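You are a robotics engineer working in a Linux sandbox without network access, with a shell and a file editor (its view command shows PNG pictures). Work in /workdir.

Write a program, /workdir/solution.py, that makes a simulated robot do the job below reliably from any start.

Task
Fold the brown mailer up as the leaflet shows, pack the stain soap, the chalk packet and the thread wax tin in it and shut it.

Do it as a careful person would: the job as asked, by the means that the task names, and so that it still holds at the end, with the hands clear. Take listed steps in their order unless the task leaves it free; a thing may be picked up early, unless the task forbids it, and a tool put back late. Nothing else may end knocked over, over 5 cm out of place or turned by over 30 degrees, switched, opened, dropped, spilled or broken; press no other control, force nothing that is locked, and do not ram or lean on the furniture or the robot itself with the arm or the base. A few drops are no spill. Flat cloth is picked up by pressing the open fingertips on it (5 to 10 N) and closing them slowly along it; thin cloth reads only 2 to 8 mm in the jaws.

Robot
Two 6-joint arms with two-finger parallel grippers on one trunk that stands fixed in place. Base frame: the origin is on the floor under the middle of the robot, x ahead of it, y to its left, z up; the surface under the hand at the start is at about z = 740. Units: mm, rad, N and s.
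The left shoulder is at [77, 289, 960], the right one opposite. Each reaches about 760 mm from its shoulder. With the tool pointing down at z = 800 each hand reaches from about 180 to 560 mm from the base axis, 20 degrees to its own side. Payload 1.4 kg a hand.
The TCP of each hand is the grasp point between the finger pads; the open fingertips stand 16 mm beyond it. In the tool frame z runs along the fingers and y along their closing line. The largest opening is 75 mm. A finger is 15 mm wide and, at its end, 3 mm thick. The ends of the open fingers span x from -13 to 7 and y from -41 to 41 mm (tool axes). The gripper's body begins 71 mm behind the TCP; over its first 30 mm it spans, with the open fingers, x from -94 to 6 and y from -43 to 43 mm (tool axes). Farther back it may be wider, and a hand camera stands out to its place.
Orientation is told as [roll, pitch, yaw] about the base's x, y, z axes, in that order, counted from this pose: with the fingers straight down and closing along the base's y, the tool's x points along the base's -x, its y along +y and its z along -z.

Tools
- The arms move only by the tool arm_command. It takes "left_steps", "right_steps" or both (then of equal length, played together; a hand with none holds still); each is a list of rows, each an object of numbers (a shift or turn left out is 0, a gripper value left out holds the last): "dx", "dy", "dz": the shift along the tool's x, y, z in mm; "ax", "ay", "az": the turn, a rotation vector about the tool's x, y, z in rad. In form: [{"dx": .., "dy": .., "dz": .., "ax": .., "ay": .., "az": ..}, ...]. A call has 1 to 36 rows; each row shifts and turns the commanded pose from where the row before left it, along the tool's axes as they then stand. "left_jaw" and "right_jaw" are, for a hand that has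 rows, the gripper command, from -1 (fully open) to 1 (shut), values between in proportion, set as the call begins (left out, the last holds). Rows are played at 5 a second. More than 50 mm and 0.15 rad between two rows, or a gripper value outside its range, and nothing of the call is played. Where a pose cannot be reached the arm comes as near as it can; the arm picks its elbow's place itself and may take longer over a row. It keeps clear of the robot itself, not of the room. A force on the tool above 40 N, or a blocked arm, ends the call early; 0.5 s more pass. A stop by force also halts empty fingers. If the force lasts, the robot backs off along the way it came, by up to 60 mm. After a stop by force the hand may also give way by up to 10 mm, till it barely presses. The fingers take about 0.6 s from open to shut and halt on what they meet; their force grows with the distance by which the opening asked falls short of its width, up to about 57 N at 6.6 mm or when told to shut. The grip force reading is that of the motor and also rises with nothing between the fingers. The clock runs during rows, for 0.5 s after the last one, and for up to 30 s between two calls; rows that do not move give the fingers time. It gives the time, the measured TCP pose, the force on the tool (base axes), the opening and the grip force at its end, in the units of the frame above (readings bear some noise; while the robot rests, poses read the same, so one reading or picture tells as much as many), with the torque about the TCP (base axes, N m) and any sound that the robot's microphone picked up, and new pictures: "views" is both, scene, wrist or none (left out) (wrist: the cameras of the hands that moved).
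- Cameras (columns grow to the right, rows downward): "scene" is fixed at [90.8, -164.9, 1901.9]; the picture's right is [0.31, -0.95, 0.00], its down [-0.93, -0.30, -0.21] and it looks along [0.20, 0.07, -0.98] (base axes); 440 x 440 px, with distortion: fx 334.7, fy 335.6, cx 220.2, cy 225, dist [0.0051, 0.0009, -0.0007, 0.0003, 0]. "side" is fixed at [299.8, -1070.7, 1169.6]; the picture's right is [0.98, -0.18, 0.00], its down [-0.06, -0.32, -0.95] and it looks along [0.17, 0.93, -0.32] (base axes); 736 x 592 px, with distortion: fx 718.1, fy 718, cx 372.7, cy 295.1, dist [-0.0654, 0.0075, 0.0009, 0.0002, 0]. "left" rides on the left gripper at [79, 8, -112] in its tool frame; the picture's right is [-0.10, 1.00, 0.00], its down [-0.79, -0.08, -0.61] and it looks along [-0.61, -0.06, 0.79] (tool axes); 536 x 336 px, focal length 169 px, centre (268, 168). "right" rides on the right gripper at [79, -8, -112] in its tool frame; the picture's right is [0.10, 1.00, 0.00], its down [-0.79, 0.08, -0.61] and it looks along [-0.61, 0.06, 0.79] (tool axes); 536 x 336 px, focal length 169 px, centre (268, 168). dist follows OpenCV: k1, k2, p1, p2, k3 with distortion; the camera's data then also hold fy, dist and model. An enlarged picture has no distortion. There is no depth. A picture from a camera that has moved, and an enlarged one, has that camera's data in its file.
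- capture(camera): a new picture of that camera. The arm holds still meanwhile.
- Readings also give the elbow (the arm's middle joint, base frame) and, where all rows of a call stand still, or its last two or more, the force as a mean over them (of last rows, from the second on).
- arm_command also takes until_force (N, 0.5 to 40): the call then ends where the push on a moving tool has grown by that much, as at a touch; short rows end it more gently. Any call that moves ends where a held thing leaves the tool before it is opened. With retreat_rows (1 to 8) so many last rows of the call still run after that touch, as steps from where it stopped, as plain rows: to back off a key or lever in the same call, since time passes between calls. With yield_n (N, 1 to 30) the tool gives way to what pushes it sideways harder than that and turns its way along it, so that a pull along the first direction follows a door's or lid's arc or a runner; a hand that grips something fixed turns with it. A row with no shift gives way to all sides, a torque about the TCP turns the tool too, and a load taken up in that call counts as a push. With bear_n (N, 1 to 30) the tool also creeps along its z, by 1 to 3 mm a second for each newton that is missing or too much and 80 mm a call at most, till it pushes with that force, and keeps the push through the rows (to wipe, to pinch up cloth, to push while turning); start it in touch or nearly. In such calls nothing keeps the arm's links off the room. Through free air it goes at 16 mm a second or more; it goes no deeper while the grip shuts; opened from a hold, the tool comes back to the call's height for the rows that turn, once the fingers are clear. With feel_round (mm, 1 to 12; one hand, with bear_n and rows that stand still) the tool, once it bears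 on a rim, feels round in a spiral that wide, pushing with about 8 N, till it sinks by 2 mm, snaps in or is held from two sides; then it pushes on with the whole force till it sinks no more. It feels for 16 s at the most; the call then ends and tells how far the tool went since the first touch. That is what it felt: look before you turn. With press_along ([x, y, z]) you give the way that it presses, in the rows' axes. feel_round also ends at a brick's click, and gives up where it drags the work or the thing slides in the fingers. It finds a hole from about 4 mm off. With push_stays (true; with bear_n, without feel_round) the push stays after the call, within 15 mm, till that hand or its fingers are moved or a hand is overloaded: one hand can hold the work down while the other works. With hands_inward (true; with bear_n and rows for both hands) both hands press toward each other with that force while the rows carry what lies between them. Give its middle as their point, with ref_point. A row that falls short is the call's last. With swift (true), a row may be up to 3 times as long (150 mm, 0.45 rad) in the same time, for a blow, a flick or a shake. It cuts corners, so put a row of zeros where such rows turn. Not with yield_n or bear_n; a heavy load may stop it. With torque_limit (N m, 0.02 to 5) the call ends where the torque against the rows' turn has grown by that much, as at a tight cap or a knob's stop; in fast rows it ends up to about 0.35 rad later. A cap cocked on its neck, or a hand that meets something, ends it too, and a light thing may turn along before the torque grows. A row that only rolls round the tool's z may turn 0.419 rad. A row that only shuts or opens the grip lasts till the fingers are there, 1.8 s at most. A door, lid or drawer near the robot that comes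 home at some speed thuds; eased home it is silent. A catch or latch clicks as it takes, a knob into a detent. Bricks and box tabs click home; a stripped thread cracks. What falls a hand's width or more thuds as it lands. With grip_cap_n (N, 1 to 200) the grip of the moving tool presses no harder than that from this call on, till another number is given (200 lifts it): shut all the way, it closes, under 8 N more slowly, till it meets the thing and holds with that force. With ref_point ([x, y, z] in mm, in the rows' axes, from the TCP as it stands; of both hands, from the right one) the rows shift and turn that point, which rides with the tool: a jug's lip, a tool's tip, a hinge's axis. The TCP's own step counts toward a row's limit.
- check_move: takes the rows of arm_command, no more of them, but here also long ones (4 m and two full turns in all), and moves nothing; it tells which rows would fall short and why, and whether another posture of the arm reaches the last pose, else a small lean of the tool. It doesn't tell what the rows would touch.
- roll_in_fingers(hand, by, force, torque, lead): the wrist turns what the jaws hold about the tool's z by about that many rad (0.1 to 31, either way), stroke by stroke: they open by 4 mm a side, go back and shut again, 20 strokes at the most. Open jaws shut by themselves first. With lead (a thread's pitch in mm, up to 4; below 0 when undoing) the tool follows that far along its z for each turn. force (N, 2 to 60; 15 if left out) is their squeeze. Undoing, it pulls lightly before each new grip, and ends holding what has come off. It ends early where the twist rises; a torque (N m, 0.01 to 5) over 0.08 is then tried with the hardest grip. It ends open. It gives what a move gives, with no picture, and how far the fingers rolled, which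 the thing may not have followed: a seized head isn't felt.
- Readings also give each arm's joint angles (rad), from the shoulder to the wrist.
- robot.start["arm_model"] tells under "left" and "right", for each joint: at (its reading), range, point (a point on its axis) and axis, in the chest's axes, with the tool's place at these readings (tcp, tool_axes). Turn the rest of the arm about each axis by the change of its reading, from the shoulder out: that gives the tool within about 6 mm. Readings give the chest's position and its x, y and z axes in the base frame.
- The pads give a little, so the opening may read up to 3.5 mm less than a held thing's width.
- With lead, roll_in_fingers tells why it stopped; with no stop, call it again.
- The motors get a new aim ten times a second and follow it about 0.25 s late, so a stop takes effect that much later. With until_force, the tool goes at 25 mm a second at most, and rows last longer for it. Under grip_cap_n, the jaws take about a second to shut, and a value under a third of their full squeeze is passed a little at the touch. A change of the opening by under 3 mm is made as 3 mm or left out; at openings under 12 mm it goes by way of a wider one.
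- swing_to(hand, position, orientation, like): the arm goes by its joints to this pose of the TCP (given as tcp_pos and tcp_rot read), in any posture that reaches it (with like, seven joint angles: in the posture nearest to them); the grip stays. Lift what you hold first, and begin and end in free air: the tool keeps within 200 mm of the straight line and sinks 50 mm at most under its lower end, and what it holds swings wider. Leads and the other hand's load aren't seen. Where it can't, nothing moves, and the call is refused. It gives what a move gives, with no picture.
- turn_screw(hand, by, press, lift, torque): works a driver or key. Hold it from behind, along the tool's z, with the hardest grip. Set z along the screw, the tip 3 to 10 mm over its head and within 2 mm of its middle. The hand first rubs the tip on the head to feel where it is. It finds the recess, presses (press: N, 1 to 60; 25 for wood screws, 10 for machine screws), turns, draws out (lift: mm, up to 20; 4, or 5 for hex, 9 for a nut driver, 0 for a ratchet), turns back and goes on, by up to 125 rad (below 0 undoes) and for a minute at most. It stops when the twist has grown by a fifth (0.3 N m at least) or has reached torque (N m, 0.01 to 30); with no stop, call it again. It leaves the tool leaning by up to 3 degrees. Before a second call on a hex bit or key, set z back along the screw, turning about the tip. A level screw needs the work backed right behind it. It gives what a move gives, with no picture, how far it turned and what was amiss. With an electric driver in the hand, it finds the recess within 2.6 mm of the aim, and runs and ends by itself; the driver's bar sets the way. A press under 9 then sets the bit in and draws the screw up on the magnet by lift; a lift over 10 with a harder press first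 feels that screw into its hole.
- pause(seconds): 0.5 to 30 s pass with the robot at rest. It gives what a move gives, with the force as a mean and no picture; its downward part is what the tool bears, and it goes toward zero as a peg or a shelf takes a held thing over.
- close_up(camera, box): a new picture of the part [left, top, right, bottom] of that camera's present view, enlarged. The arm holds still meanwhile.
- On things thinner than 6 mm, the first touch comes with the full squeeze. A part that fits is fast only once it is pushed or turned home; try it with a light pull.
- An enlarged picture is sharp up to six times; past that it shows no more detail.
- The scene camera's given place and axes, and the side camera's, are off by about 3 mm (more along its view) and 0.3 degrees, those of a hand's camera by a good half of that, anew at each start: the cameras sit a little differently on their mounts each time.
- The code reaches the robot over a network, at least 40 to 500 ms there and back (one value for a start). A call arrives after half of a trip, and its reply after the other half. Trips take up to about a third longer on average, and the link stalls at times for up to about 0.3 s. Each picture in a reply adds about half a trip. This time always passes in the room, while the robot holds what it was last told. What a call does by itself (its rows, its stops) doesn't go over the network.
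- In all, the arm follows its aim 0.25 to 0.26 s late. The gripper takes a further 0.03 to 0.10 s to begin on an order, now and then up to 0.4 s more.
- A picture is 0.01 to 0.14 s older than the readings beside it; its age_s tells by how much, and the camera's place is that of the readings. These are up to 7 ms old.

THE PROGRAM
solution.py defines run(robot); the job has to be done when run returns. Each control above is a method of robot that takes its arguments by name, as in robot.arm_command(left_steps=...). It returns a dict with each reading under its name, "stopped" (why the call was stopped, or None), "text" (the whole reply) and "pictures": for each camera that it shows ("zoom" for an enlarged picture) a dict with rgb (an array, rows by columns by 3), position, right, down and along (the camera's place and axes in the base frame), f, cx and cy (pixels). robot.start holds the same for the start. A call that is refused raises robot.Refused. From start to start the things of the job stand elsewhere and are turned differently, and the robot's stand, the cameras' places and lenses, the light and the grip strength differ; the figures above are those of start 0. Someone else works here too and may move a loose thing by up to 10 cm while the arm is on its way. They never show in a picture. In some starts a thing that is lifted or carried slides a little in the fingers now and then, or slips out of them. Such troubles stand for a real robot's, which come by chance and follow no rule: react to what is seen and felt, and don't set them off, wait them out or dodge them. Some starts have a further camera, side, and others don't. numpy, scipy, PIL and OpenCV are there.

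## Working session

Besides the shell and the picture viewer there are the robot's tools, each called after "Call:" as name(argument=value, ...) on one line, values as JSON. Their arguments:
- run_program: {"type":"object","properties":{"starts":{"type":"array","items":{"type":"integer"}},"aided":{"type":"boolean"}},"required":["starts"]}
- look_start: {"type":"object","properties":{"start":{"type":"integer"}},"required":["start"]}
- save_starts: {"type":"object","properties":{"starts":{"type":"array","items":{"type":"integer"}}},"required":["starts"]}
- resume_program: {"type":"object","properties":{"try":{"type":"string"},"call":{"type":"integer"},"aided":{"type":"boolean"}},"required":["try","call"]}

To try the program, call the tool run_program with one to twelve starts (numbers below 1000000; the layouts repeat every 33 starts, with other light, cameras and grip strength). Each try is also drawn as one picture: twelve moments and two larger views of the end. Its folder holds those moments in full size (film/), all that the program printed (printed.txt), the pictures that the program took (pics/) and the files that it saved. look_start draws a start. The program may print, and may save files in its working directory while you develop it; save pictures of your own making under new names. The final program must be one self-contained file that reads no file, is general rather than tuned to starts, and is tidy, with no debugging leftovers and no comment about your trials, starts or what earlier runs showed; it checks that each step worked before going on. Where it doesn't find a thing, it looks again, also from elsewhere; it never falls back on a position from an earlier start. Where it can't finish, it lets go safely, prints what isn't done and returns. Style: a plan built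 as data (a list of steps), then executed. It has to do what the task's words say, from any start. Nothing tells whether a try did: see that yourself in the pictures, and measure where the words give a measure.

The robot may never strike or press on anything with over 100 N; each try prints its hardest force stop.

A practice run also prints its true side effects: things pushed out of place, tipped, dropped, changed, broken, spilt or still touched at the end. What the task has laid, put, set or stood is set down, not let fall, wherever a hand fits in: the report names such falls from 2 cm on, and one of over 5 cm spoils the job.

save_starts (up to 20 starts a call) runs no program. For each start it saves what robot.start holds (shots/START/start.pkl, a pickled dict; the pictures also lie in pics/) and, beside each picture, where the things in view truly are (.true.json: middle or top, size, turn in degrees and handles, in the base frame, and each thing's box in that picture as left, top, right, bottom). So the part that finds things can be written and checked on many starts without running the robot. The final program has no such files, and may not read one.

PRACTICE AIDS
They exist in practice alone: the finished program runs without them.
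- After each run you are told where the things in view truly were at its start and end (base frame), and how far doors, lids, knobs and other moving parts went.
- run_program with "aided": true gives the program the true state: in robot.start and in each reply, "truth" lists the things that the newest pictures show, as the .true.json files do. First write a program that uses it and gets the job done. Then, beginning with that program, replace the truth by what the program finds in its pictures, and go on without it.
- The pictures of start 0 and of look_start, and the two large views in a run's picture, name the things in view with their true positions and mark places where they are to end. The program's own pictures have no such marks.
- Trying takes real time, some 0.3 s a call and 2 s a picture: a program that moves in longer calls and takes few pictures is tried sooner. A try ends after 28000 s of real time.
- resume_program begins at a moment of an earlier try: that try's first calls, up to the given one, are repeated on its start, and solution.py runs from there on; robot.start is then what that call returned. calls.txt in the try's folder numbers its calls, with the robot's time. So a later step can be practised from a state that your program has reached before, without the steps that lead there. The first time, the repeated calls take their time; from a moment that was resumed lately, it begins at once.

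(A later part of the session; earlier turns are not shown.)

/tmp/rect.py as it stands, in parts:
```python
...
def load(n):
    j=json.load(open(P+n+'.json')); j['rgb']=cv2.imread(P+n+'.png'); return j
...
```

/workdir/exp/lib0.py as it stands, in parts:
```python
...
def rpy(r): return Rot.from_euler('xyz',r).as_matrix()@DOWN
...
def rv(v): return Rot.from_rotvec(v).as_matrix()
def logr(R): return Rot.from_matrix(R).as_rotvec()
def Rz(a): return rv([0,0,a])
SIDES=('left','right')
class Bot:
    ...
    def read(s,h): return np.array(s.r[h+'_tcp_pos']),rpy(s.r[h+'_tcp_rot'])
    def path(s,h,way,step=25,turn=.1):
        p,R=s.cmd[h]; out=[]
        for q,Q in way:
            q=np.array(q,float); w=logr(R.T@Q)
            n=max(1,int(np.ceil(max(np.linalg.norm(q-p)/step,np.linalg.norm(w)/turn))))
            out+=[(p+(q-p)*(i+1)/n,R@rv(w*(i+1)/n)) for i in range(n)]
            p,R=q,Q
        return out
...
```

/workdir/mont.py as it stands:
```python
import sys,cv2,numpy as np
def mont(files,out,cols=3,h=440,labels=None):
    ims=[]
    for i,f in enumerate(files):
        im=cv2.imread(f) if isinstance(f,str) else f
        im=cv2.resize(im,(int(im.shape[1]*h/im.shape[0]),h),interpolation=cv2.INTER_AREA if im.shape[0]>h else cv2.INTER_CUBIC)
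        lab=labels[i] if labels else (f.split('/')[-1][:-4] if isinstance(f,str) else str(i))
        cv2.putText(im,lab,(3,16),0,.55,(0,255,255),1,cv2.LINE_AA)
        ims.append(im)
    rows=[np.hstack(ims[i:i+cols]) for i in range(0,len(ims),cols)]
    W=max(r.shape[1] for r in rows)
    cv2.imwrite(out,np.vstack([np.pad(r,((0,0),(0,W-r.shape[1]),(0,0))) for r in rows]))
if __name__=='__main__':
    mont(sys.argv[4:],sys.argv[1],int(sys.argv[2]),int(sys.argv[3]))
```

```bash
cd /workdir; ls runs/*11; cat runs/*11/printed.txt
```

```text
calls.txt
film
film.png
log.pkl
pics
printed.txt
solution.py
left hand would fall short: row 1 (row 1: joint 4 at its end (1 is at the shoulder); short by 264.0 mm and 0.0 rad; no clear posture reaches the last pose from here)
{'stopped': None, 'text': 'every row is in reach', 'every row is in reach': '', 'truth': [{'name': 'brown mailer', 'centre': [386.0, 27.0, 741.0], 'size': [206.0, 123.0, 3.0], 'yaw': -90.0, 'tilt': 0, 'foot_top_z': [740.0, 743.0]}, {'name': 'stain soap', 'centre': [674.0, 365.0, 749.0], 'size': [72.0, 46.0, 18.0], 'yaw': -121.0, 'tilt': 0, 'foot_top_z': [740.0, 758.0]}, {'name': 'brown mailer inside', 'top': [390.0, 27.0, 743.0], 'size': [162.0, 96.0], 'yaw': -90.0}, {'name': 'chalk packet', 'centre': [663.0, 255.0, 748.0], 'size': [56.0, 50.0, 17.0], 'yaw': 104.0, 'tilt': 0, 'foot_top_z': [740.0, 757.0]}, {'name': 'thread wax tin', 'centre': [617.0, -275.0, 748.0], 'size': [52.0, 52.0, 17.0], 'yaw': -91.0, 'tilt': 0, 'foot_top_z': [740.0, 757.0]}, {'name': 'brown mailer right front ear', 'centre': [291.0, -100.0, 741.0], 'handles': [[294.0, -122.0, 741.0]], 'moves': 'turns', 'axis': [-1.0, 0.0, 0.0], 'pivot': [289.0, -72.0, 741.0], 'now': -0.0, 'shut_open': [90.0, 0.0]}, {'name': 'brown mailer right outer wall',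 'centre': [385.0, -111.0, 741.0], 'moves': 'turns', 'axis': [-1.0, 0.0, 0.0], 'pivot': [385.0, -76.0, 741.0], 'now': 0.0, 'shut_open': [90.0, 0.0]}, {'name': 'brown mailer right wall top', 'centre': [385.0, -149.0, 741.0], 'moves': 'turns', 'axis': [-1.0, 0.0, 0.0], 'pivot': [385.0, -145.0, 741.0], 'now': 0.0, 'shut_open': [90.0, 0.0]}, {'name': 'brown mailer right inner wall', 'centre': [385.0, -186.0, 741.0], 'handles': [[385.0, -212.0, 741.0]], 'moves': 'turns', 'axis': [-1.0, 0.0, 0.0], 'pivot': [385.0, -152.0, 741.0], 'now': 0.0, 'shut_open': [90.0, 0.0]}, {'name': 'brown mailer front wall', 'centre': [290.0, 27.0, 741.0], 'moves': 'turns', 'axis': [0.0, 1.0, 0.0], 'pivot': [324.0, 27.0, 741.0], 'now': 0.0, 'shut_open': [90.0, 0.0]}, {'name': 'brown mailer right back ear', 'centre': [480.0, -101.0, 741.0], 'handles': [[476.0, -123.0, 741.0]], 'moves': 'turns', 'axis': [-1.0, 0.0, 0.0], 'pivot': [482.0, -73.0, 741.0], 'now': 0.0, 'shut_open': [90.0, 0.0]}, {'name': 'brown mailer back wall', 'centre': [482.0, 27.0, 741.0], 'moves': 'turns', 'axis': [0.0, -1.0, 0.0], 'pivot': [447.0, 27.0, 741.0], 'now': -0.0, 'shut_open': [90.0, 0.0]}, {'name': 'brown mailer right lid wing', 'centre': [576.0, -92.0, 741.0], 'handles': [[588.0, -118.0, 741.0]], 'moves': 'turns', 'axis': [-1.0, 0.0, 0.0], 'pivot': [574.0, -66.0, 741.0], 'now': 0.0, 'shut_open': [90.0, 0.0]}, {'name': 'brown mailer left front ear', 'centre': [292.0, 155.0, 741.0], 'handles': [[296.0, 177.0, 741.0]], 'moves': 'turns', 'axis': [1.0, 0.0, 0.0], 'pivot': [290.0, 127.0, 741.0], 'now': -0.0, 'shut_open': [90.0, 0.0]}, {'name': 'brown mailer left outer wall', 'centre': [386.0, 165.0, 741.0], 'moves': 'turns', 'axis': [1.0, 0.0, 0.0], 'pivot': [386.0, 130.0, 741.0], 'now': 0.0, 'shut_open': [90.0, 0.0]}, {'name':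 'brown mailer left inner wall', 'centre': [387.0, 240.0, 741.0], 'handles': [[387.0, 266.0, 741.0]], 'moves': 'turns', 'axis': [1.0, 0.0, 0.0], 'pivot': [387.0, 206.0, 741.0], 'now': 0.0, 'shut_open': [90.0, 0.0]}], 'pictures': {}}
   3.2            l cmd[250. 400. 950.] err[ 0.8  2.4 -0.2] rerr[-0.11  0.92 -0.46] F[2.4 3.  1. ] w75.0
   3.2            r cmd[ 250. -400.  950.] err[0.1 2.7 3.1] rerr[-0.22  0.52 -1.6 ] F[ 3.8 -0.8  1.4] w75.0
   4.1 still      l cmd[250. 400. 950.] err[ 0.8  2.3 -0.3] rerr[-0.11  0.92 -0.46] F[2.3 2.5 2.4] w75.0
   5.0 still      l cmd[250. 400. 950.] err[ 0.7  2.3 -0.3] rerr[-0.11  0.97 -0.46] F[3.3 2.3 0.5] w75.0
   5.8 still      l cmd[250. 400. 950.] err[ 0.7  2.2 -0.3] rerr[-0.11  0.97 -0.46] F[2.9 1.8 1.3] w75.0
   6.6 down2      l cmd[250. 400. 948.] err[0.1 2.2 0.2] rerr[-0.17  1.15 -0.51] F[3.5 1.9 1.1] w75.0
   7.4 down2      l cmd[250. 400. 946.] err[-0.3  2.1  0.5] rerr[-0.22  0.98 -0.51] F[2.9 2.4 1.5] w75.0
   8.2 down2      l cmd[250. 400. 944.] err[0.9 2.4 1.5] rerr[-0.11  0.8  -0.51] F[2.9 2.3 1.5] w75.0
   9.0 down2      l cmd[250. 400. 942.] err[0.2 2.2 1. ] rerr[-0.11  0.92 -0.51] F[2.8 1.5 1. ] w75.0
   9.9 down2      l cmd[250. 400. 940.] err[-0.7  1.8  0.9] rerr[-0.11  0.92 -0.51] F[2.8 1.6 1.4] w75.0
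  10.8 up2        l cmd[250. 400. 942.] err[-0.5  1.9 -1.2] rerr[-0.11  0.92 -0.51] F[2.  1.1 0. ] w75.0
  11.6 up2        l cmd[250. 400. 944.] err[-0.6  1.7 -3.1] rerr[-0.11  0.92 -0.51] F[2.1 2.1 0.6] w75.0
  12.4 up2        l cmd[250. 400. 946.] err[-0.7  1.2 -4.8] rerr[-0.17  0.97 -0.4 ] F[ 0.3  2.5 -1. ] w75.0
  13.2 up2        l cmd[250. 400. 948.] err[-0.8  1.1 -6.7] rerr[-0.17  0.97 -0.4 ] F[-0.3  0.8 -2. ] w75.0
  14.0 up2        l cmd[250. 400. 950.] err[-1.4  0.8 -8.2] rerr[-0.22  1.2  -0.4 ] F[-0.3  0.9 -3.3] w75.0
  14.8 up2        l cmd[250. 400. 952.] err[-0.4  1.2 -7.5] rerr[-0.23  1.09 -0.4 ] F[ 0.6  1.1 -2.5] w75.0
  15.6 up2        l cmd[250. 400. 954.] err[-1.8  0.5 -8.2] rerr[-0.22  1.2  -0.4 ] F[-0.5  0.  -2.7] w75.0
  16.4 up2        l cmd[250. 400. 956.] err[-1.9  0.8 -8.7] rerr[-0.28  1.32 -0.4 ] F[ 0.7 -0.2 -3.2] w75.0
  17.2 y-2        l cmd[250. 398. 956.] err[-2.   1.8 -7.8] rerr[-0.28  1.2  -0.4 ] F[ 0.   0.7 -2.3] w75.0
  18.0 y-2        l cmd[250. 396. 956.] err[-1.5  3.5 -7.1] rerr[-0.17  0.97 -0.4 ] F[ 1.   2.  -1.4] w75.0
  18.8 y-2        l cmd[250. 394. 956.] err[-0.9  2.6 -6.6] rerr[-0.17  0.97 -0.51] F[ 0.4  2.2 -1.7] w75.0
  19.6 y-2        l cmd[250. 392. 956.] err[-0.5  2.4 -5.4] rerr[-0.05  0.8  -0.52] F[ 1.4  2.  -2.2] w75.0
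  20.4 y-2        l cmd[250. 390. 956.] err[ 0.   3.  -5.2] rerr[-0.05  0.8  -0.52] F[ 0.9  2.  -2. ] w75.0
  21.2 y-2        l cmd[250. 388. 956.] err[ 0.9  2.6 -4.4] rerr[ 0.    0.57 -0.52] F[ 1.9  1.6 -1.5] w75.0
  22.0 y-2        l cmd[250. 386. 956.] err[ 1.4  3.4 -4.1] rerr[ 0.    0.46 -0.52] F[1.6 2.  0. ] w75.0
  22.8 y-2        l cmd[250. 384. 956.] err[ 1.9  4.  -3. ] rerr[ 0.12  0.29 -0.52] F[2.6 2.5 0.3] w75.0
  23.6 x+2        l cmd[252. 384. 956.] err[ 0.2  3.2 -3.4] rerr[ 0.12  0.29 -0.4 ] F[0.9 1.6 0. ] w75.0
  24.4 x+2        l cmd[254. 384. 956.] err[-1.3  1.7 -3.5] rerr[ 0.12  0.29 -0.52] F[-1.7  0.8 -0.7] w75.0
  25.3 x+2        l cmd[256. 384. 956.] err[-2.4  0.8 -2.9] rerr[ 0.12  0.17 -0.4 ] F[-2.6  0.5 -2. ] w75.0
  26.1 x+2        l cmd[258. 384. 956.] err[-2.9  1.6 -2.1] rerr[ 0.17 -0.12 -0.4 ] F[-4.9 -0.5 -2.6] w75.0
  26.9 x+2        l cmd[260. 384. 956.] err[-2.4  1.2 -2.1] rerr[ 0.17 -0.23 -0.4 ] F[-3.7 -0.5 -1.9] w75.0
  27.7 x+2        l cmd[262. 384. 956.] err[-1.6  1.9 -1.7] rerr[ 0.29 -0.23 -0.4 ] F[-3.5  0.  -2.5] w75.0
  28.5 x+2        l cmd[264. 384. 956.] err[-2.9  1.3 -1.5] rerr[ 0.29 -0.29 -0.4 ] F[-3.8 -0.1 -2.4] w75.0
  29.4 x+2        l cmd[266. 384. 956.] err[-2.7  1.  -1.4] rerr[ 0.29 -0.29 -0.4 ] F[-3.8  0.6 -3.1] w75.0
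  32.2 cal        l cmd[406.44  18.56 804.1 ] err[ 4.36 -7.66  2.4 ] rerr[-2.41 -0.74  1.74] F[-4.7  3.4  0.4] w75.0
  36.0 cal        l cmd[402.8  101.31 854.36] err[-7.8  -1.51 -8.66] rerr[ 1.81  1.72 -2.48] F[ 3.7 -2.1 -1.1] w75.0
  38.7 cal        l cmd[432.89 -23.95 872.97] err[15.61 -5.05  5.73] rerr[-8.96 -5.9   7.94] F[-7.1  4.5 -1.6] w75.0
  40.1 cal        l cmd[365.97  46.08 802.83] err[-30.77  15.42 -17.43] rerr[0.52 4.85 8.99] F[ 3.7 -2.9 -2.7] w75.0
  41.7 cal        l cmd[403.85  39.06 899.72] err[-5.15 12.24 -3.52] rerr[-2.31 -4.44  8.34] F[-5.1  2.6 -0.1] w75.0
  43.6 cal        l cmd[412.61  40.01 813.51] err[-22.31  11.09 -16.51] rerr[-2.55  2.08  4.58] F[ 5.  -2.  -2.8] w75.0
  45.2 cal        l cmd[388.3  130.11 893.4 ] err[-26.1    2.39 -20.1 ] rerr[-4.03 -0.41  7.46] F[ 1.3 -1.3 -2.8] w75.0
  47.3 cal        l cmd[401.32  30.82 839.16] err[-13.72  15.08  -7.06] rerr[-1.56  0.19  9.61] F[-4.4  2.   0.5] w75.0
  50.1 cal        l cmd[340.08 119.88 878.71] err[-19.08  -4.58 -16.31] rerr[-4.48 -1.3   4.34] F[ 2.2 -1.5 -1.1] w75.0
  51.6 cal        l cmd[370.33  -2.95 845.03] err[-15.13   2.25  -0.33] rerr[-3.55  1.56  5.27] F[0.5 0.  2.7] w75.0
  54.2 cal        l cmd[378.55   5.73 809.08] err[-4.55 -1.13 -0.38] rerr[-3.99 -2.37  9.47] F[-5.7  1.9  0.8] w75.0
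  55.9 cal        l cmd[353.94 139.58 836.51] err[-26.04  -7.38 -17.91] rerr[-4.66  0.14  8.87] F[ 1.7 -2.2 -0.8] w75.0
  57.1 cal        l cmd[382.85 141.83 849.99] err[-19.85   2.27 -10.69] rerr[-3.44 -3.66  8.68] F[-4.   2.   0.2] w75.0
  58.6 cal        l cmd[443.87  52.81 875.77] err[-7.77 17.29 -0.67] rerr[-3.72 -4.15  5.13] F[-5.   2.2 -0.6] w75.0
  64.9            l cmd[250. 400. 950.] err[-52.1  -9.7 -28.6] rerr[-2.18 -1.6   8.56] F[2.3 0.4 1.5] w75.0
  67.3 cal        r cmd[ 379.76 -102.21  871.11] err[-5.96 -6.99 -3.41] rerr[-2.36  0.95 -1.71] F[-4.7 -0.4 -0.1] w75.0
  68.9 cal        r cmd[ 441.29 -144.23  801.47] err[-12.89  15.53  17.53] rerr[ 9.78 -4.95 -9.7 ] F[-9.4 -3.2 -1. ] w75.0
  72.2 cal        r cmd[ 347.85 -145.07  888.99] err[-27.75  12.07  12.11] rerr[ 7.97 -2.24 -5.55] F[2.5 0.3 1.3] w75.0
  75.2 cal        r cmd[ 426.23 -136.24  826.61] err[-21.03  11.84  23.39] rerr[  9.3   -3.07 -10.69] F[-5.9 -1.6 -1.2] w75.0
  79.1 cal        r cmd[ 334.86 -101.76  861.44] err[-9.96 21.16 15.86] rerr[ 8.98 -2.89 -5.64] F[ 4.7  2.5 -0.3] w75.0
  80.3 cal        r cmd[420.95 -62.3  892.91] err[-4.35  5.1  30.69] rerr[ 8.7  -6.   -9.68] F[-4.6 -2.1 -1.1] w75.0
  82.0 cal        r cmd[371.32 -47.45 896.61] err[-17.12   4.65  19.89] rerr[ 7.18  0.55 -9.73] F[3.1 1.7 0.2] w75.0
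  83.9 cal        r cmd[436.57 -10.66 812.46] err[ 1.93 12.26 42.24] rerr[  9.1   -4.81 -10.37] F[-5.1 -3.1 -1.1] w75.0
  84.9 cal        r cmd[427.17 -70.89 828.84] err[ 1.13  7.99 24.46] rerr[  7.46  -5.08 -11.19] F[5.  1.7 0.7] w75.0
  87.2 cal        r cmd[445.09 -36.49 855.26] err[-11.29   0.69  22.14] rerr[ 7.08 -1.47 -5.32] F[ 6.2  2.3 -0.7] w75.0
  90.2 cal        r cmd[ 378.78 -133.79  804.31] err[-7.38 25.59 25.39] rerr[  7.55  -4.73 -10.51] F[-1.1  0.2  2. ] w75.0
  91.5 cal        r cmd[331.19 -35.71 807.86] err[-11.29  23.91  23.14] rerr[ 7.51 -1.25 -4.37] F[4.2 3.4 0. ] w75.0
  93.5 cal        r cmd[443.26   7.17 886.48] err[ 2.84  1.33 46.72] rerr[11.14 -5.01 -6.11] F[-5.1 -5.6 -1.3] w75.0
  95.8 cal        r cmd[ 388.66 -145.76  877.57] err[-18.06   8.36  12.53] rerr[  6.77  -2.54 -11.51] F[ 4.3  1.8 -0.3] w75.0
 101.5            r cmd[ 250. -400.  950.] err[-54.8  19.6 -26.7] rerr[  6.89  -3.34 -10.3 ] F[ 3.3 -2.   1.4] w75.0
 104.9            l cmd[400. 200. 780.] err[-32.1   2.  -10.8] rerr[-3.88 -0.51  6.46] F[0.2 0.9 1.1] w75.0
 106.1 press      l cmd[400. 200. 770.] err[-26.7  -0.4 -10.4] rerr[-4.21 -1.62  6.53] F[0.4 0.8 1.2] w75.0
 107.3 press      l cmd[400. 200. 766.] err[-27.   -0.5  -7.3] rerr[-4.09 -1.73  6.53] F[-0.8  1.   4.6] w75.0
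 108.5 press      l cmd[400. 200. 762.] err[-27.   -0.5  -3.8] rerr[-4.03 -1.72  6.53] F[-1.4  0.9  7.5] w74.9
 109.7 press      l cmd[400. 200. 758.] err[-26.7  -0.6  -0.1] rerr[-3.92 -1.72  6.53] F[-1.5  0.5 10.8] w74.9
 110.9 press      l cmd[400. 200. 754.] err[-26.7  -0.5   3.4] rerr[-3.92 -1.72  6.65] F[-3.5  0.4 13.1] w74.9
 112.1 press      l cmd[400. 200. 750.] err[-26.7  -0.6   6.6] rerr[-3.52 -1.58  6.66] F[-3.5  0.7 14.7] w74.9
 113.3 press      l cmd[400. 200. 746.] err[-26.7  -0.6  10.1] rerr[-3.42 -1.41  6.66] F[-3.7  0.5 17.9] w74.9
 114.5 press      l cmd[400. 200. 742.] err[-26.7  -0.9  13.7] rerr[-3.03 -1.27  6.67] F[-2.8  0.7 20. ] w74.9
 115.7 press      l cmd[400. 200. 738.] err[-26.6  -0.6  17.3] rerr[-3.03 -1.21  6.79] F[-1.8  0.7 22.4] w74.9
 117.3            l cmd[400. 200. 850.] err[-34.3   4.2 -27.3] rerr[-2.99 -0.87  7.08] F[-1.3 -1.2 -1.8] w75.0
```

```bash
cd /workdir; cat > /tmp/kin.py <<'E'
import sys; sys.path.insert(0,'exp')
from lib0 import *
from scipy.optimize import least_squares
st,log=pickle.load(open('runs/004_start11/log.pkl','rb'))
for h in SIDES:
    m=st['arm_model'][h]; P=np.array(m['point']);A=np.array(m['axis']);q=np.array(m['at'])
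    # undo to zero configuration
    tcp=np.array(m['tcp']);T=np.array(m['tool_axes']).T
    for j in range(7):
        if j==2: continue
        R=rv(-A[j]/np.linalg.norm(A[j])*q[j]); o=P[j].copy()
        for k in range(j+1,7): P[k]=o+R@(P[k]-o);A[k]=R@A[k]
        tcp=o+R@(tcp-o);T=R@T
    print(h);print(P);print(A);print(tcp);print(T)
    def fk(q):
        p=tcp.copy();Q=T.copy()
        for j in range(6,-1,-1):
            if j==2: continue
            R=rv(A[j]/np.linalg.norm(A[j])*q[j]);p=P[j]+R@(p-P[j]);Q=R@Q
        return p+[0,0,960],Q
    E=[]
    for t,c,r in log:
        p,Q=fk(r[h+'_joint angles']);E.append([*(p-r[h+'_tcp_pos']),*np.degrees(logr(Q@rpy(r[h+'_tcp_rot']).T))])
    print(np.mean(E,0),np.std(E,0),np.abs(E).max(0))
print([ (r['chest position']) for t,c,r in log[::8]])
E
python3 /tmp/kin.py
```

```text
left
[[ 60.   300.   -40.9 ]
 [ 80.03 299.97   0.  ]
 [ 80.03 299.97   0.  ]
 [ 79.98 299.96 263.97]
 [ 19.99 299.94 509.05]
 [-19.52 299.99 583.07]
 [ 20.05 264.69 583.06]]
[[ 0.  0. -1.]
 [ 0.  1.  0.]
 [ 0.  0.  0.]
 [ 0.  1.  0.]
 [ 0.  1. -0.]
 [-1.  0. -0.]
 [ 0.  1. -0.]]
[ 64.   133.72 583.13]
[[ 1. -0. -0.]
 [-0. -0. -1.]
 [ 0.  1.  0.]]
[-0.03  0.05 -0.08  0.    0.02  0.01] [0.23 0.21 0.22 0.05 0.06 0.05] [0.66 0.56 0.64 0.16 0.17 0.13]
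right
[[  60.   -300.    -40.9 ]
 [  80.03 -299.96    0.  ]
 [  80.03 -299.96    0.  ]
 [  80.03 -299.95  263.95]
 [  19.94 -300.04  508.91]
 [ -19.59 -300.06  582.98]
 [  19.87 -264.83  582.91]]
[[ 0.  0.  1.]
 [-0.  1.  0.]
 [ 0.  0.  0.]
 [-0.  1. -0.]
 [-0.  1. -0.]
 [ 1.  0.  0.]
 [-0.  1. -0.]]
[  63.92 -133.74  582.93]
[[ 1.  0. -0.]
 [ 0. -0.  1.]
 [ 0. -1. -0.]]
[ 0.   -0.05 -0.03 -0.01 -0.    0.  ] [0.22 0.27 0.24 0.05 0.06 0.05] [0.54 0.54 0.93 0.11 0.14 0.14]
[[0.1, 0.2, 960.1], [0.1, 0.2, 960.1], [0.1, 0.2, 960.1], [0.1, 0.2, 960.1], [0.1, 0.2, 960.1], [0.1, 0.2, 960.1], [0.1, 0.2, 960.1], [0.1, 0.1, 960.1], [0.1, 0.2, 960.1], [-0.1, 0.0, 960.1]]
```

```bash
cd /workdir; cat > exp/vis0.py <<'E'
import cv2
HALF=[(0,-119.6),(5.5,-121),(9.7,-125.3),(11,-130.5),(100.3,-130.5),(100.3,-128.3),(132,-126.5),(157.4,-112.7),(157.4,-68.7),(153.5,-64.9),None,
 (173,-62.8),(173,-59),(246,-55.7),(246,-44.3),(249,-42),(249,-22.5),(246,-20.2),(246,20.2),(249,22.5),(249,42),(246,44.3),(246,55.7),(173,59),(173,62.8),None,
 (153.5,64.9),(157.4,68.7),(157.4,112.7),(132,126.5),(101,128.3),None,(101,134.8),(111,138.3),(121,145),(133,157),(143,169.4),(151.9,183.8),(151.9,222.4),(92.8,243.8),(92.8,250),None,(87.4,251),(87.4,291.5),(85.8,299.6),(80.6,307),(73.8,311.4),(65.7,313),(0,313)]
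def outline(step=4.):
    P=[];N=[]
    def seg(a,b,flip=1):
        a=np.array(a,float);b=np.array(b,float);L=np.linalg.norm(b-a)
        if L<6:return
        n=max(1,int(L/step));t=(b-a)/L
        for i in range(n):
            p=a+t*(1.5+(L-3)*(i+.5)/n)
            for sx in(1,-1): P.append([sx*p[0],p[1],0]);N.append([sx*t[1]*flip,-t[0]*flip,0])
    for a,b in zip(HALF,HALF[1:]):
        if a and b: seg(a,b)
    seg((153,-64.9),(153,-64.9))
    return np.array(P),np.array(N)
def camR(c): return np.array([c['right'],c['down'],c['along']],float).T
def project(c,X,p=None,R=None):
    if p is None: p=np.array(c['position']);R=camR(c)
    d=(X-p)@R; z=np.maximum(d[...,2],1)
    x=d[...,0]/z;y=d[...,1]/z
    if 'dist' in c:
        k1,k2,p1,p2,k3=c['dist'];r2=np.minimum(x*x+y*y,2);f=1+k1*r2+k2*r2*r2+k3*r2**3
        x,y=x*f+2*p1*x*y+p2*(r2+2*x*x),y*f+p1*(r2+2*y*y)+2*p2*x*y
    return np.stack([c['cx']+c['f']*x-.5,c['cy']+c.get('fy',c['f'])*y-.5],-1)
def samp(im,uv):
    uv=uv.astype(np.float32)
    return cv2.remap(im,uv[...,0],uv[...,1],cv2.INTER_LINEAR,borderMode=cv2.BORDER_REPLICATE)
def find_edges(c,uv,n,rng):
    im=cv2.GaussianBlur(c['rgb'].astype(np.float32),(0,0),.7)
    s=np.arange(-rng-3,rng+3.01,.5)
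    prof=samp(im,uv[:,None]+s[None,:,None]*n[:,None])
    ch=(prof[...,0]-prof[...,1])/(prof[...,0]+prof[...,1]+8)
    red=prof[...,0]
    k=6
    sc=np.minimum(ch[:,:-2*k]-0.0,-ch[:,2*k:]-.08)  # card inside, green outside
    g=red[:,k-1:-k-1]-red[:,k+1:-k+1]
    g=np.where(sc>0,g,0)
    i=np.clip(g.argmax(1),1,g.shape[1]-2);r=np.arange(len(i))
    a,b,d=g[r,i-1],g[r,i],g[r,i+1]
    off=s[k:-k][i]+.5*np.clip(.5*(a-d)/np.minimum(a-2*b+d,-1e-3),-1,1)
    H,W=im.shape[:2]
    ok=(b>6)&(uv[:,0]>4)&(uv[:,0]<W-5)&(uv[:,1]>4)&(uv[:,1]<H-5)
    return off,ok
def fit_cam(c,X,N,ranges=(25,18,12,8,5,3,2,2),prior=(15,.1)):
    p=np.array(c['position'],float);R=camR(c);U,_,V=np.linalg.svd(R);R=U@V;p0=p.copy();R0=R.copy()
    for rng in ranges:
        uv=project(c,X,p,R);T=np.cross(N,[0,0,1.]);t=project(c,X+T,p,R)-uv
        n=np.stack([-t[:,1],t[:,0]],1);n/=np.linalg.norm(n,axis=1)[:,None]+1e-9
        n*=np.sign(((project(c,X+N,p,R)-uv)*n).sum(1))[:,None]
        off,ok=find_edges(c,uv,n,rng); ok&=((X-p)@R[:,2]>20)
        tgt=uv+off[:,None]*n
        def res(x): return np.r_[((project(c,X[ok],p+x[:3],rv(x[3:]/300)@R)-tgt[ok])*n[ok]).sum(1),(p+x[:3]-p0)/prior[0],logr(rv(x[3:]/300)@R@R0.T)/prior[1]]
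        from scipy.optimize import least_squares
        s=least_squares(res,np.zeros(6),loss='cauchy',f_scale=max(.4,rng/5))
        p=p+s.x[:3];R=rv(s.x[3:]/300)@R
    e=s.fun[:-6]
    return p,R,ok.sum(),np.median(np.abs(e)) if len(e) else 9,project(c,X,p,R),ok
E
cat > /tmp/pnp.py <<'E'
import sys; sys.path.insert(0,'.')
exec(open('exp/lib0.py').read());exec(open('exp/vis0.py').read())
from mont import mont
st,log=pickle.load(open('runs/004_start11/log.pkl','rb'))
P,N=outline()
R0=Rz(np.radians(-90.3));X=P@R0.T+[386,27,743];N=N@R0.T
ims=[];D=[]
for t,cm,r in [('s',0,st)]+log:
    for h in SIDES:
        if h in r['pictures']:
            c=r['pictures'][h]
            p,R,n,e,uv,ok=fit_cam(c,X,N)
            tp=np.array(r[h+'_tcp_pos']);TR=rpy(r[h+'_tcp_rot'])
            dR=R@camR(c).T
            tt=p+dR@(tp-c['position'])
            print(h[0],n,round(e,2),'q',np.array(r[h+'_joint angles'])[[0,1,3,4,5,6]],'dtcp',tt-tp,'drot',np.degrees(logr(dR)),'tool',np.degrees(TR.T@logr(dR)))
            D.append((h,r,p,R,n,e))
            im=c['rgb'][:,:,::-1].copy()
            for u,o in zip(uv,ok): 
                if abs(u).max()<1000: cv2.circle(im,(int(round(u[0])),int(round(u[1]))),0,(0,0,255) if o else (255,0,0),-1)
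            ims.append(im)
mont(ims[:12],'v/a.png',3,336)
pickle.dump(D,open('/tmp/D.pkl','wb'))
E
python3 /tmp/pnp.py
```

```text
l 226 0.14 q [-0.75  0.4   1.46  1.27  1.58 -0.73] dtcp [  6.68 -13.83  -6.45] drot [-1.37  2.92 -1.23] tool [1.34 2.91 1.29]
r 250 0.12 q [0.56 0.29 1.51 1.34 1.56 0.54] dtcp [ 0.23 -7.39  0.88] drot [-0.3   2.98 -1.18] tool [0.24 2.98 1.22]
l 186 0.14 q [-0.41 -0.04  1.98  1.21  1.58 -0.42] dtcp [ 4.57 -5.47 -4.5 ] drot [ 0.04  3.27 -1.36] tool [-0.03  3.28  1.36]
r 221 0.09 q [-0.39 -0.06  1.99  1.22  1.58 -0.37] dtcp [ 3.75  8.32 -0.46] drot [ 2.96  1.7  -1.91] tool [-2.93  1.79  1.88]
l 151 0.15 q [ 0.76  0.91  1.2   0.94  1.62 -0.52] dtcp [ 7.65 12.23  0.2 ] drot [3.43 0.29 0.11] tool [-0.75  3.35  0.23]
l 207 0.11 q [0.35 0.3  2.17 0.2  1.35 1.15] dtcp [ -0.09   4.42 -12.85] drot [ 4.17  2.31 -2.4 ] tool [-4.59  0.19  2.7 ]
l 218 0.15 q [0.65 1.18 0.39 1.4  1.49 0.35] dtcp [-13.17  20.1  -24.38] drot [ 6.73  5.03 -0.61] tool [-4.82  6.9   0.37]
l 153 0.22 q [0.68 0.69 1.69 0.73 1.55 0.15] dtcp [13.25  2.51  4.34] drot [ 5.06  3.15 -0.17] tool [-2.77  5.28  0.09]
l 213 0.16 q [ 0.42  0.69  1.32  1.04  0.98 -0.15] dtcp [ 6.98  1.55 -6.56] drot [ 4.24 -0.21 -0.69] tool [-3.54  2.44  0.  ]
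l 139 0.09 q [0.47 0.57 1.94 0.25 1.3  0.67] dtcp [-2.39  9.12 -8.91] drot [ 3.54  2.68 -2.62] tool [-3.54  3.19  1.97]
l 277 0.17 q [0.39 0.27 1.97 0.66 1.47 0.58] dtcp [ 3.49  3.55 -6.95] drot [ 3.01  1.79 -0.89] tool [-3.13  1.43  1.1 ]
l 201 0.13 q [ 0.45  0.54  1.84  0.38  1.02 -0.01] dtcp [ 4.67  8.35 -8.02] drot [4.37 1.89 0.86] tool [-3.19  3.25 -1.61]
l 181 0.12 q [0.43 0.24 2.06 0.73 1.46 1.18] dtcp [ 2.95  4.39 -7.21] drot [ 2.81  0.99 -2.61] tool [-2.9  -0.8   2.59]
l 219 0.12 q [0.8  0.32 2.12 0.2  1.84 1.44] dtcp [  2.84  14.81 -11.64] drot [ 4.66  2.4  -0.97] tool [-4.49 -0.27  2.86]
l 169 0.11 q [0.63 0.59 1.82 0.32 1.26 0.06] dtcp [ 6.83  4.9  -7.29] drot [3.87 0.67 1.41] tool [-3.22  2.44 -1.05]
l 168 0.15 q [ 0.58  0.34  2.09  0.55  1.46 -0.59] dtcp [ 3.56  2.49 -5.7 ] drot [2.86 1.57 0.05] tool [ 0.32  3.24 -0.12]
l 188 0.13 q [ 0.46  0.47  1.8   0.86  1.33 -0.9 ] dtcp [ 5.49  2.56 -3.29] drot [ 3.59 -0.11 -0.29] tool [-0.84  3.51 -0.04]
l 204 0.16 q [ 0.47  0.72  1.26  1.01  1.25 -0.46] dtcp [ 4.51  7.52 -5.47] drot [ 3.85  0.66 -2.01] tool [-1.18  3.92  1.59]
r 232 0.1 q [ 0.33  0.53  1.67  0.91  0.92 -0.63] dtcp [  1.11 -11.55   3.39] drot [-0.74  3.53 -2.04] tool [-1.24  1.08  3.8 ]
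r 201 0.1 q [ 0.37  1.09  0.88  1.48  1.21 -0.94] dtcp [ 2.87 -6.26  4.19] drot [ 0.21  2.94 -2.4 ] tool [-2.59 -0.5   2.73]
r 274 0.08 q [ 0.29 -0.13  2.42  0.29  1.22  0.72] dtcp [-2.1  -6.84 -5.21] drot [0.36 3.48 1.58] tool [0.66 3.75 0.53]
r 219 0.09 q [ 0.35  0.57  1.62  0.88  1.09 -0.85] dtcp [ 1.78 -7.57  2.31] drot [ 0.51  3.41 -3.28] tool [-1.76 -0.31  4.41]
r 179 0.08 q [0.56 0.3  1.9  0.88 1.55 1.42] dtcp [  1.06 -10.23  -1.84] drot [0.17 2.94 0.69] tool [ 2.14  2.07 -0.54]
r 218 0.08 q [0.48 0.56 1.33 1.13 1.51 1.29] dtcp [ 0.33 -6.24 -2.1 ] drot [ 0.03  2.52 -1.61] tool [1.77 1.53 1.87]
r 264 0.11 q [0.64 0.13 2.   0.5  1.62 1.02] dtcp [ -3.6  -13.67  -8.82] drot [-1.02  5.2  -1.09] tool [3.37 3.82 1.82]
r 223 0.09 q [0.6  0.74 1.32 0.74 1.45 0.33] dtcp [ 2.03 -8.81  0.14] drot [ 0.01  2.78 -2.11] tool [-0.12  2.12  2.76]
r 183 0.08 q [0.47 0.74 1.32 0.92 1.32 0.04] dtcp [ 2.62 -4.19 -0.4 ] drot [-0.54  2.59 -2.59] tool [-0.21  1.82  3.22]
r 247 0.09 q [0.44 0.55 1.62 0.62 1.3  1.05] dtcp [ -4.72 -10.1   -4.39] drot [-0.36  3.63  1.77] tool [ 2.3   3.32 -0.28]
r 212 0.1 q [ 0.35  0.57  1.77  0.75  0.96 -0.66] dtcp [ 2.43 -5.48  3.69] drot [-0.17  3.69 -2.66] tool [-1.57  0.46  4.25]
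r 172 0.1 q [ 0.65  0.42  2.02  0.29  1.1  -0.06] dtcp [ -0.4  -17.01  -3.59] drot [-1.05  3.77  1.55] tool [-2.16  3.5   0.89]
r 243 0.1 q [0.66 0.67 1.12 0.96 1.68 0.59] dtcp [ 1.89 -9.64 -5.11] drot [0.23 2.68 0.83] tool [-0.57  2.74 -0.3 ]
r 243 0.08 q [ 0.37  0.21  1.97  0.65  1.2  -0.58] dtcp [-2.   -5.82 -3.17] drot [-0.34  4.01 -2.43] tool [-1.72  2.03  3.88]
```

View /workdir/v/a.png

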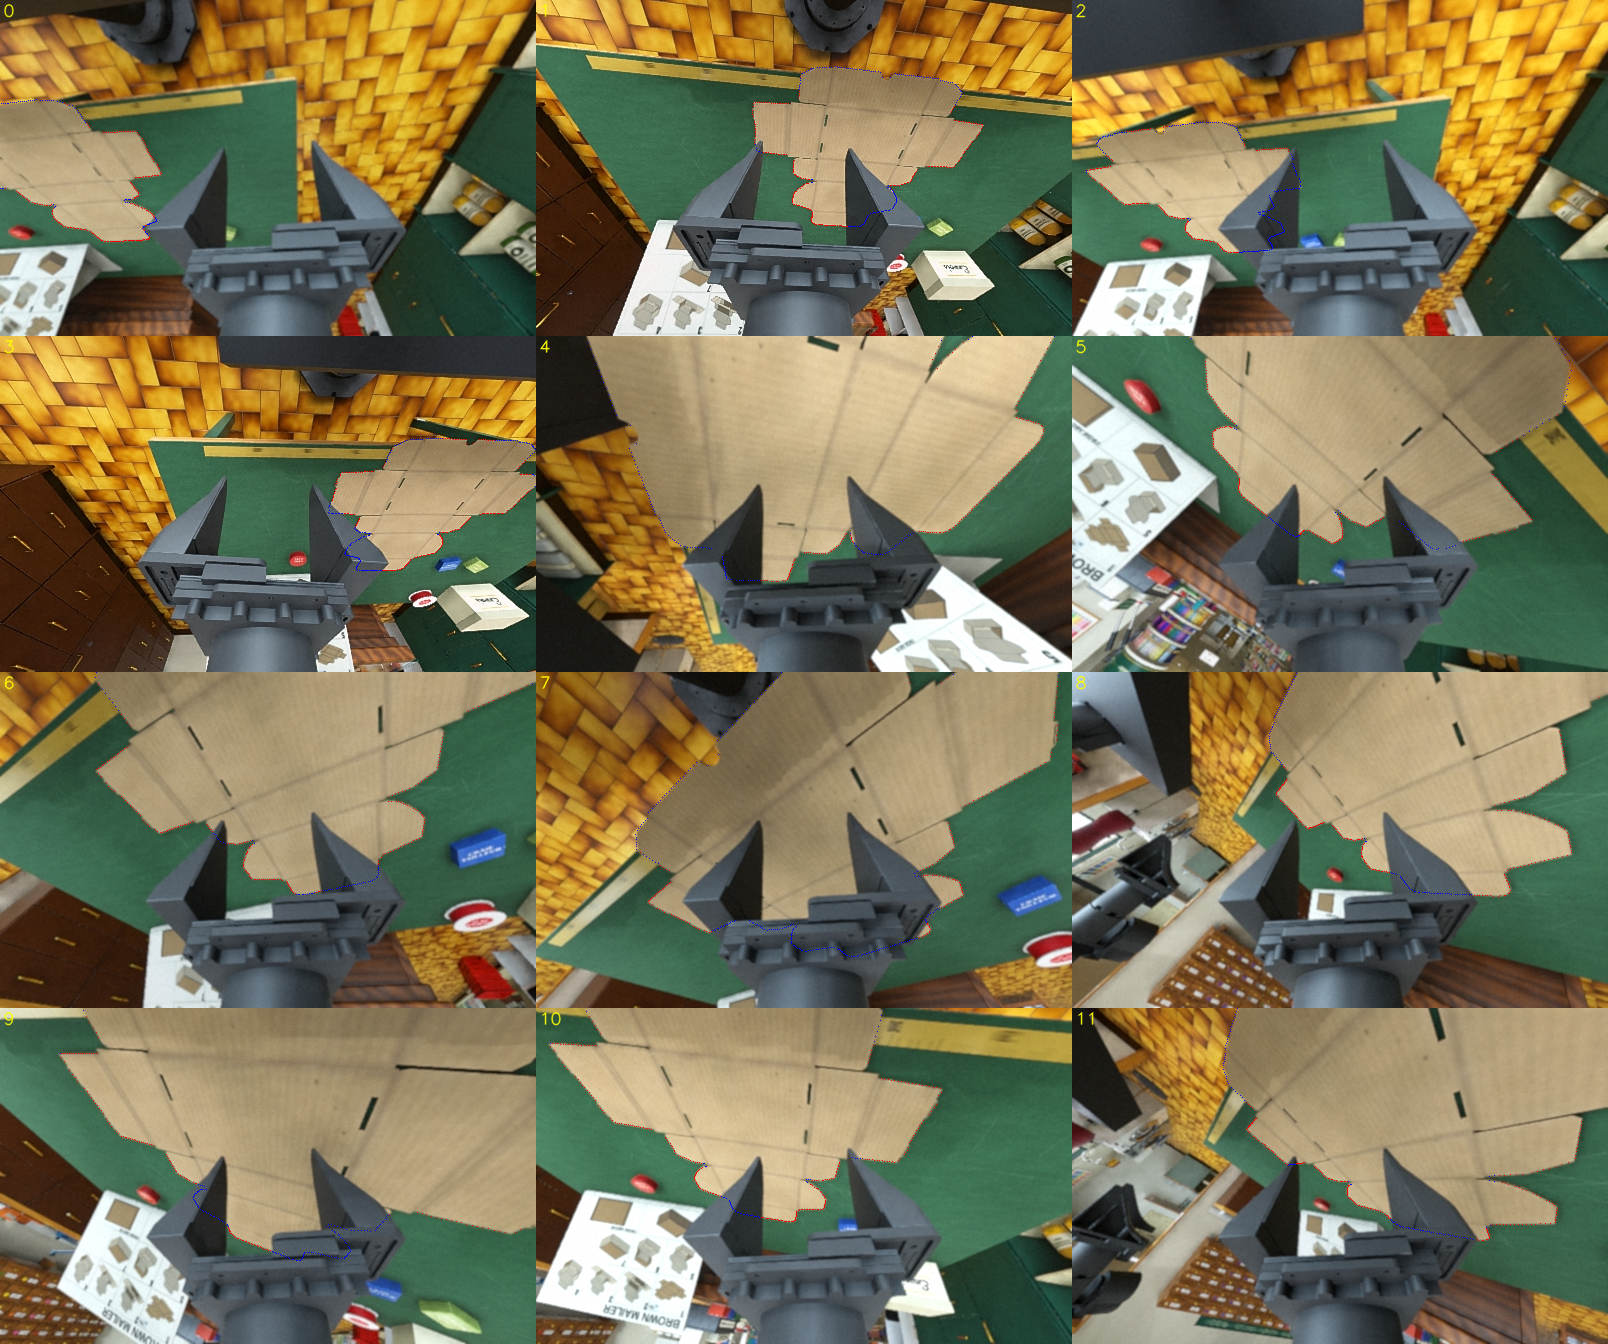

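```bash
cd /workdir; cat >> exp/lib0.py <<'E'
JP=np.array([[60,300,920],[80,300,960],[80,300,1224],[20,300,1469],[-19.55,300,1543],[20,264.7,1543.]])
JA=np.array([[0,0,-1],[0,1,0],[0,1,0],[0,1,0],[-1,0,0],[0,1,0.]])
TCP0=np.array([64,133.7,1543.]);TR0=np.array([[1,0,0],[0,0,-1],[0,1,0.]])
QLO=np.array([-2.583,-1.536,.035,-1.536,.035,-2.059]);QHI=np.array([3.019,2.059,3.054,1.536,3.107,2.059])
MIR=np.diag([1.,-1,1])
def axrot(a,t):
    K=np.array([[0,-a[2],a[1]],[a[2],0,-a[0]],[-a[1],a[0],0]]);return np.eye(3)+np.sin(t)*K+(1-np.cos(t))*K@K
def fk(h,q,full=False):
    R=np.eye(3);t=np.zeros(3);P=[];A=[];F=[]
    for j in range(6):
        o=R@JP[j]+t;a=R@JA[j];P.append(o);A.append(a)
        Q=axrot(a,q[j]);R=Q@R;t=o+Q@(t-o);F.append((R,t))
    p=R@TCP0+t;T=R@TR0;P=np.array(P);A=np.array(A)
    if h=='right': p=MIR@p;T=MIR@T@MIR;P=P@MIR;A=-A@MIR
    return (p,T,P,A) if full else (p,T)
def jac(h,q):
    p,T,P,A=fk(h,q,True);return np.vstack([np.cross(A,p-P).T,A.T])
def ik(h,p,R,q):
    q=np.array(q,float)
    for i in range(30):
        a,T=fk(h,q);e=np.r_[p-a,logr(R@T.T)]
        if abs(e[:3]).max()<.01 and abs(e[3:]).max()<1e-4:break
        d=np.linalg.solve(jac(h,q),e);q+=d*min(1,.3/abs(d).max())
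    return q
def qof(r,h): return np.array(r[h+'_joint angles'])[[0,1,3,4,5,6]]
E
cat > /tmp/err.py <<'E'
exec(open('exp/lib0.py').read());exec(open('exp/vis0.py').read())
D=pickle.load(open('/tmp/D.pkl','rb'))
for H in SIDES:
  for h,r,p,R,n,e in D:
    if h!=H: continue
    c=r['pictures'][h];q=qof(r,h);tp,TR=fk(h,q)
    cp=TR.T@(np.array(c['position'])-tp);cR=TR.T@camR(c)
    T=R@cR.T;U,_,V=np.linalg.svd(T);T=U@V;tt=p-T@cp
    dq=ik(h,tt,T,q)-q
    J=jac(h,q);J[:3]/=1000
    tau=J.T@np.r_[r[h+'_wrist_force'],r[h+'_torque']]
    _,_,P,A=fk(h,q,True)
    cg=tp+TR@[-40,0,-110]
    pts=[(P[1]+P[2])/2,(P[2]+P[3])/2,P[4],cg];ms=[1.2,1.,.7,.8];first=[1,2,3,5]
    g=np.array([sum(m*np.cross(x-P[j],[0,0,-9.81])@A[j]/1000 for x,m,f in zip(pts,ms,first) if f>=j) for j in range(6)])
    print(h[0],'dq',np.degrees(dq),'tau',tau,'g',g[1:], cp)
E
python3 /tmp/err.py
```

```text
l dq [ 2.75  2.   -0.83  1.96  0.89  1.52] tau [-0.02 -0.26 -0.25 -0.04  0.05 -0.03] g [ 8.35  5.22  0.28 -0.03  0.  ] [  79.34    8.31 -113.04]
l dq [ 2.51  3.36 -1.58  1.26  1.22  1.19] tau [-0.31 -0.17 -1.08 -0.71  0.34 -0.15] g [ 4.82  5.12  0.22 -0.02 -0.  ] [  79.48    7.64 -112.46]
l dq [-0.89  2.23 -3.68  3.92  2.25 -0.95] tau [ 0.14  0.68  1.69  1.37 -0.12  0.18] g [11.46  5.12  0.38 -0.04  0.  ] [  79.51    7.48 -112.68]
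l dq [ 0.35  3.37 -3.75  4.61  1.99 -3.23] tau [-0.03 -0.04 -1.19 -0.75  0.12  0.12] g [ 7.19  4.82  0.91  0.11 -0.02] [  78.65    7.86 -113.  ]
l dq [-0.11  0.47  5.43  2.22  2.25 -0.94] tau [ 0.53  0.96  1.41  1.52 -0.16 -0.07] g [12.72  5.3   0.5   0.04 -0.  ] [  79.44    7.93 -113.11]
l dq [ -0.62   6.23 -11.3   10.71   1.98  -0.75] tau [-0.13  0.16 -1.25 -1.18 -0.02  0.08] g [ 9.58  4.45  0.28  0.02 -0.  ] [  79.52    7.57 -112.7 ]
l dq [ 0.79  3.29 -5.21  3.62  3.93 -0.23] tau [0.31 0.34 1.49 1.18 0.04 0.07] g [10.32  5.22  0.37  0.24 -0.02] [  79.28    7.09 -112.9 ]
l dq [-0.38  2.76 -3.9   6.07  0.83 -3.59] tau [-0.51  0.32 -1.27 -0.94  0.32  0.04] g [ 8.89  4.58  0.79  0.13 -0.01] [  78.9     7.56 -112.96]
l dq [ 0.26  3.27 -3.2   2.81  1.92 -1.09] tau [ 0.17  0.71  0.08 -0.39 -0.05  0.06] g [ 7.24  5.14  0.62  0.06 -0.01] [  79.39    7.62 -112.61]
l dq [-0.18  2.64 -3.98  5.17  3.17 -0.45] tau [ 0.42  0.51  1.68  1.12 -0.11  0.11] g [ 9.04  4.91  0.76  0.22 -0.02] [  78.89    7.58 -112.68]
l dq [ 0.18  2.94 -2.57  1.95  1.92 -2.62] tau [ 0.05 -0.   -0.74 -0.68 -0.05  0.05] g [ 6.71  4.79  0.42  0.08 -0.  ] [  79.25    7.93 -112.67]
l dq [-1.54  2.23 -2.33  4.27  0.29 -3.07] tau [-0.12 -1.02 -0.89 -0.28  0.09 -0.01] g [ 7.52  4.98  0.97 -0.08 -0.01] [  79.35    7.89 -112.99]
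l dq [ 0.04  2.61 -3.78  3.9   3.08  0.31] tau [ 1.04  0.49  1.86  1.22 -0.36  0.1 ] g [ 9.36  4.92  0.83  0.13 -0.01] [  79.31    7.52 -112.79]
l dq [ 0.09  3.33 -3.16  2.72  1.54 -0.07] tau [ 0.25 -0.2  -0.92 -0.71 -0.22  0.02] g [ 7.17  4.53  0.49  0.03 -0.  ] [  79.43    7.95 -112.75]
l dq [ 0.78  2.33 -2.62  1.68  3.27  0.51] tau [-0.04  0.44  1.52  1.06  0.07  0.2 ] g [ 8.32  4.7   0.27  0.08 -0.  ] [  79.09    7.25 -112.87]
l dq [ 0.13  3.36 -4.85  4.51  2.87 -2.35] tau [0.38 0.63 1.61 1.22 0.02 0.02] g [10.64  5.34  0.47  0.13 -0.01] [  79.06    7.39 -113.13]
r dq [-1.8   1.64 -1.75  2.84 -1.26 -0.64] tau [ 0.13  0.11  0.16  0.08 -0.09  0.05] g [ 7.49  5.2   0.25  0.02 -0.  ] [  79.24   -7.34 -112.17]
r dq [ 0.34  2.68 -2.06  2.06 -2.16  2.19] tau [ 0.16 -0.26 -1.29 -0.82 -0.13  0.03] g [ 4.7   5.15  0.23 -0.01  0.  ] [  79.18   -7.25 -111.78]
r dq [-1.98  1.67 -2.81  4.68 -0.37  0.08] tau [ 0.75  0.56  1.59  1.12 -0.09  0.23] g [ 8.94  4.86  0.29  0.25 -0.01] [  78.72   -7.67 -111.63]
r dq [-1.58  3.77 -7.1   5.86 -1.42  0.41] tau [ 0.36  1.61  2.59  1.94 -0.02  0.29] g [11.79  4.67 -0.22  0.13 -0.01] [  78.39   -7.78 -111.66]
r dq [-2.36  2.92 -2.04  3.51 -3.07 -3.  ] tau [-0.3  -0.46 -1.15 -0.57  0.06  0.05] g [ 4.33  5.39  1.    0.15 -0.02] [  79.42   -7.61 -111.73]
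r dq [-1.91  1.66 -2.67  3.29 -1.52  1.65] tau [ 0.42  1.09  2.28  1.43 -0.1   0.26] g [ 9.28  4.95  0.36  0.18 -0.01] [  79.04   -8.14 -111.51]
r dq [-2.38  1.59 -1.38  2.34 -1.76 -3.  ] tau [-0.33 -0.41 -1.77 -1.33  0.08  0.19] g [ 7.34  4.94  0.36  0.04 -0.  ] [  79.43   -7.39 -112.  ]
r dq [-1.21  1.33 -1.47  2.34 -1.11  0.52] tau [ 0.3   0.57  1.54  1.16  0.04 -0.15] g [ 9.67  5.37  0.44  0.06 -0.  ] [  79.15   -7.68 -111.74]
r dq [-2.45  1.78 -1.39  4.42 -2.57 -0.25] tau [-0.33 -0.17 -1.08 -0.75  0.09  0.16] g [ 6.72  5.64  0.96  0.   -0.01] [  79.57   -7.61 -111.63]
r dq [-1.53  1.14 -2.11  3.13 -1.29  1.04] tau [ 0.31  1.11  2.07  1.43 -0.03 -0.03] g [10.97  5.53  0.73  0.06 -0.01] [  78.95   -7.43 -112.16]
r dq [-0.98  2.16 -3.42  3.38 -0.44  1.75] tau [-0.67 -0.89 -1.79 -1.29  0.13  0.07] g [10.67  5.27  0.48  0.11 -0.01] [  79.13   -7.93 -111.87]
r dq [-1.5   1.95 -2.41  4.74 -2.11 -2.87] tau [-0.67 -0.17 -1.75 -1.33  0.27  0.12] g [ 9.59  5.38  0.76  0.14 -0.01] [  79.02   -7.88 -111.69]
r dq [-1.51  1.81 -3.14  4.02 -1.02  1.46] tau [ 0.22 -0.55 -0.05  0.26 -0.17  0.12] g [ 8.93  4.62  0.33  0.24 -0.01] [  79.04   -7.72 -111.6 ]
r dq [-2.78  1.75 -2.14  5.97 -2.82 -4.03] tau [-0.21 -0.67 -1.98 -1.18  0.11 -0.15] g [ 8.07  4.82  0.82  0.18 -0.01] [  78.66   -7.42 -111.84]
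r dq [-1.79  1.11 -1.01  1.75 -2.62 -1.8 ] tau [-0.54  0.81  2.13  1.84  0.19 -0.28] g [10.76  5.75  0.8  -0.03 -0.  ] [  79.28   -6.85 -112.5 ]
r dq [-1.28  2.16 -2.21  3.36 -0.73  1.52] tau [-0.21 -0.29 -1.51 -1.15  0.08 -0.09] g [ 6.98  5.32  0.7   0.14 -0.  ] [  79.06   -7.58 -111.65]
```

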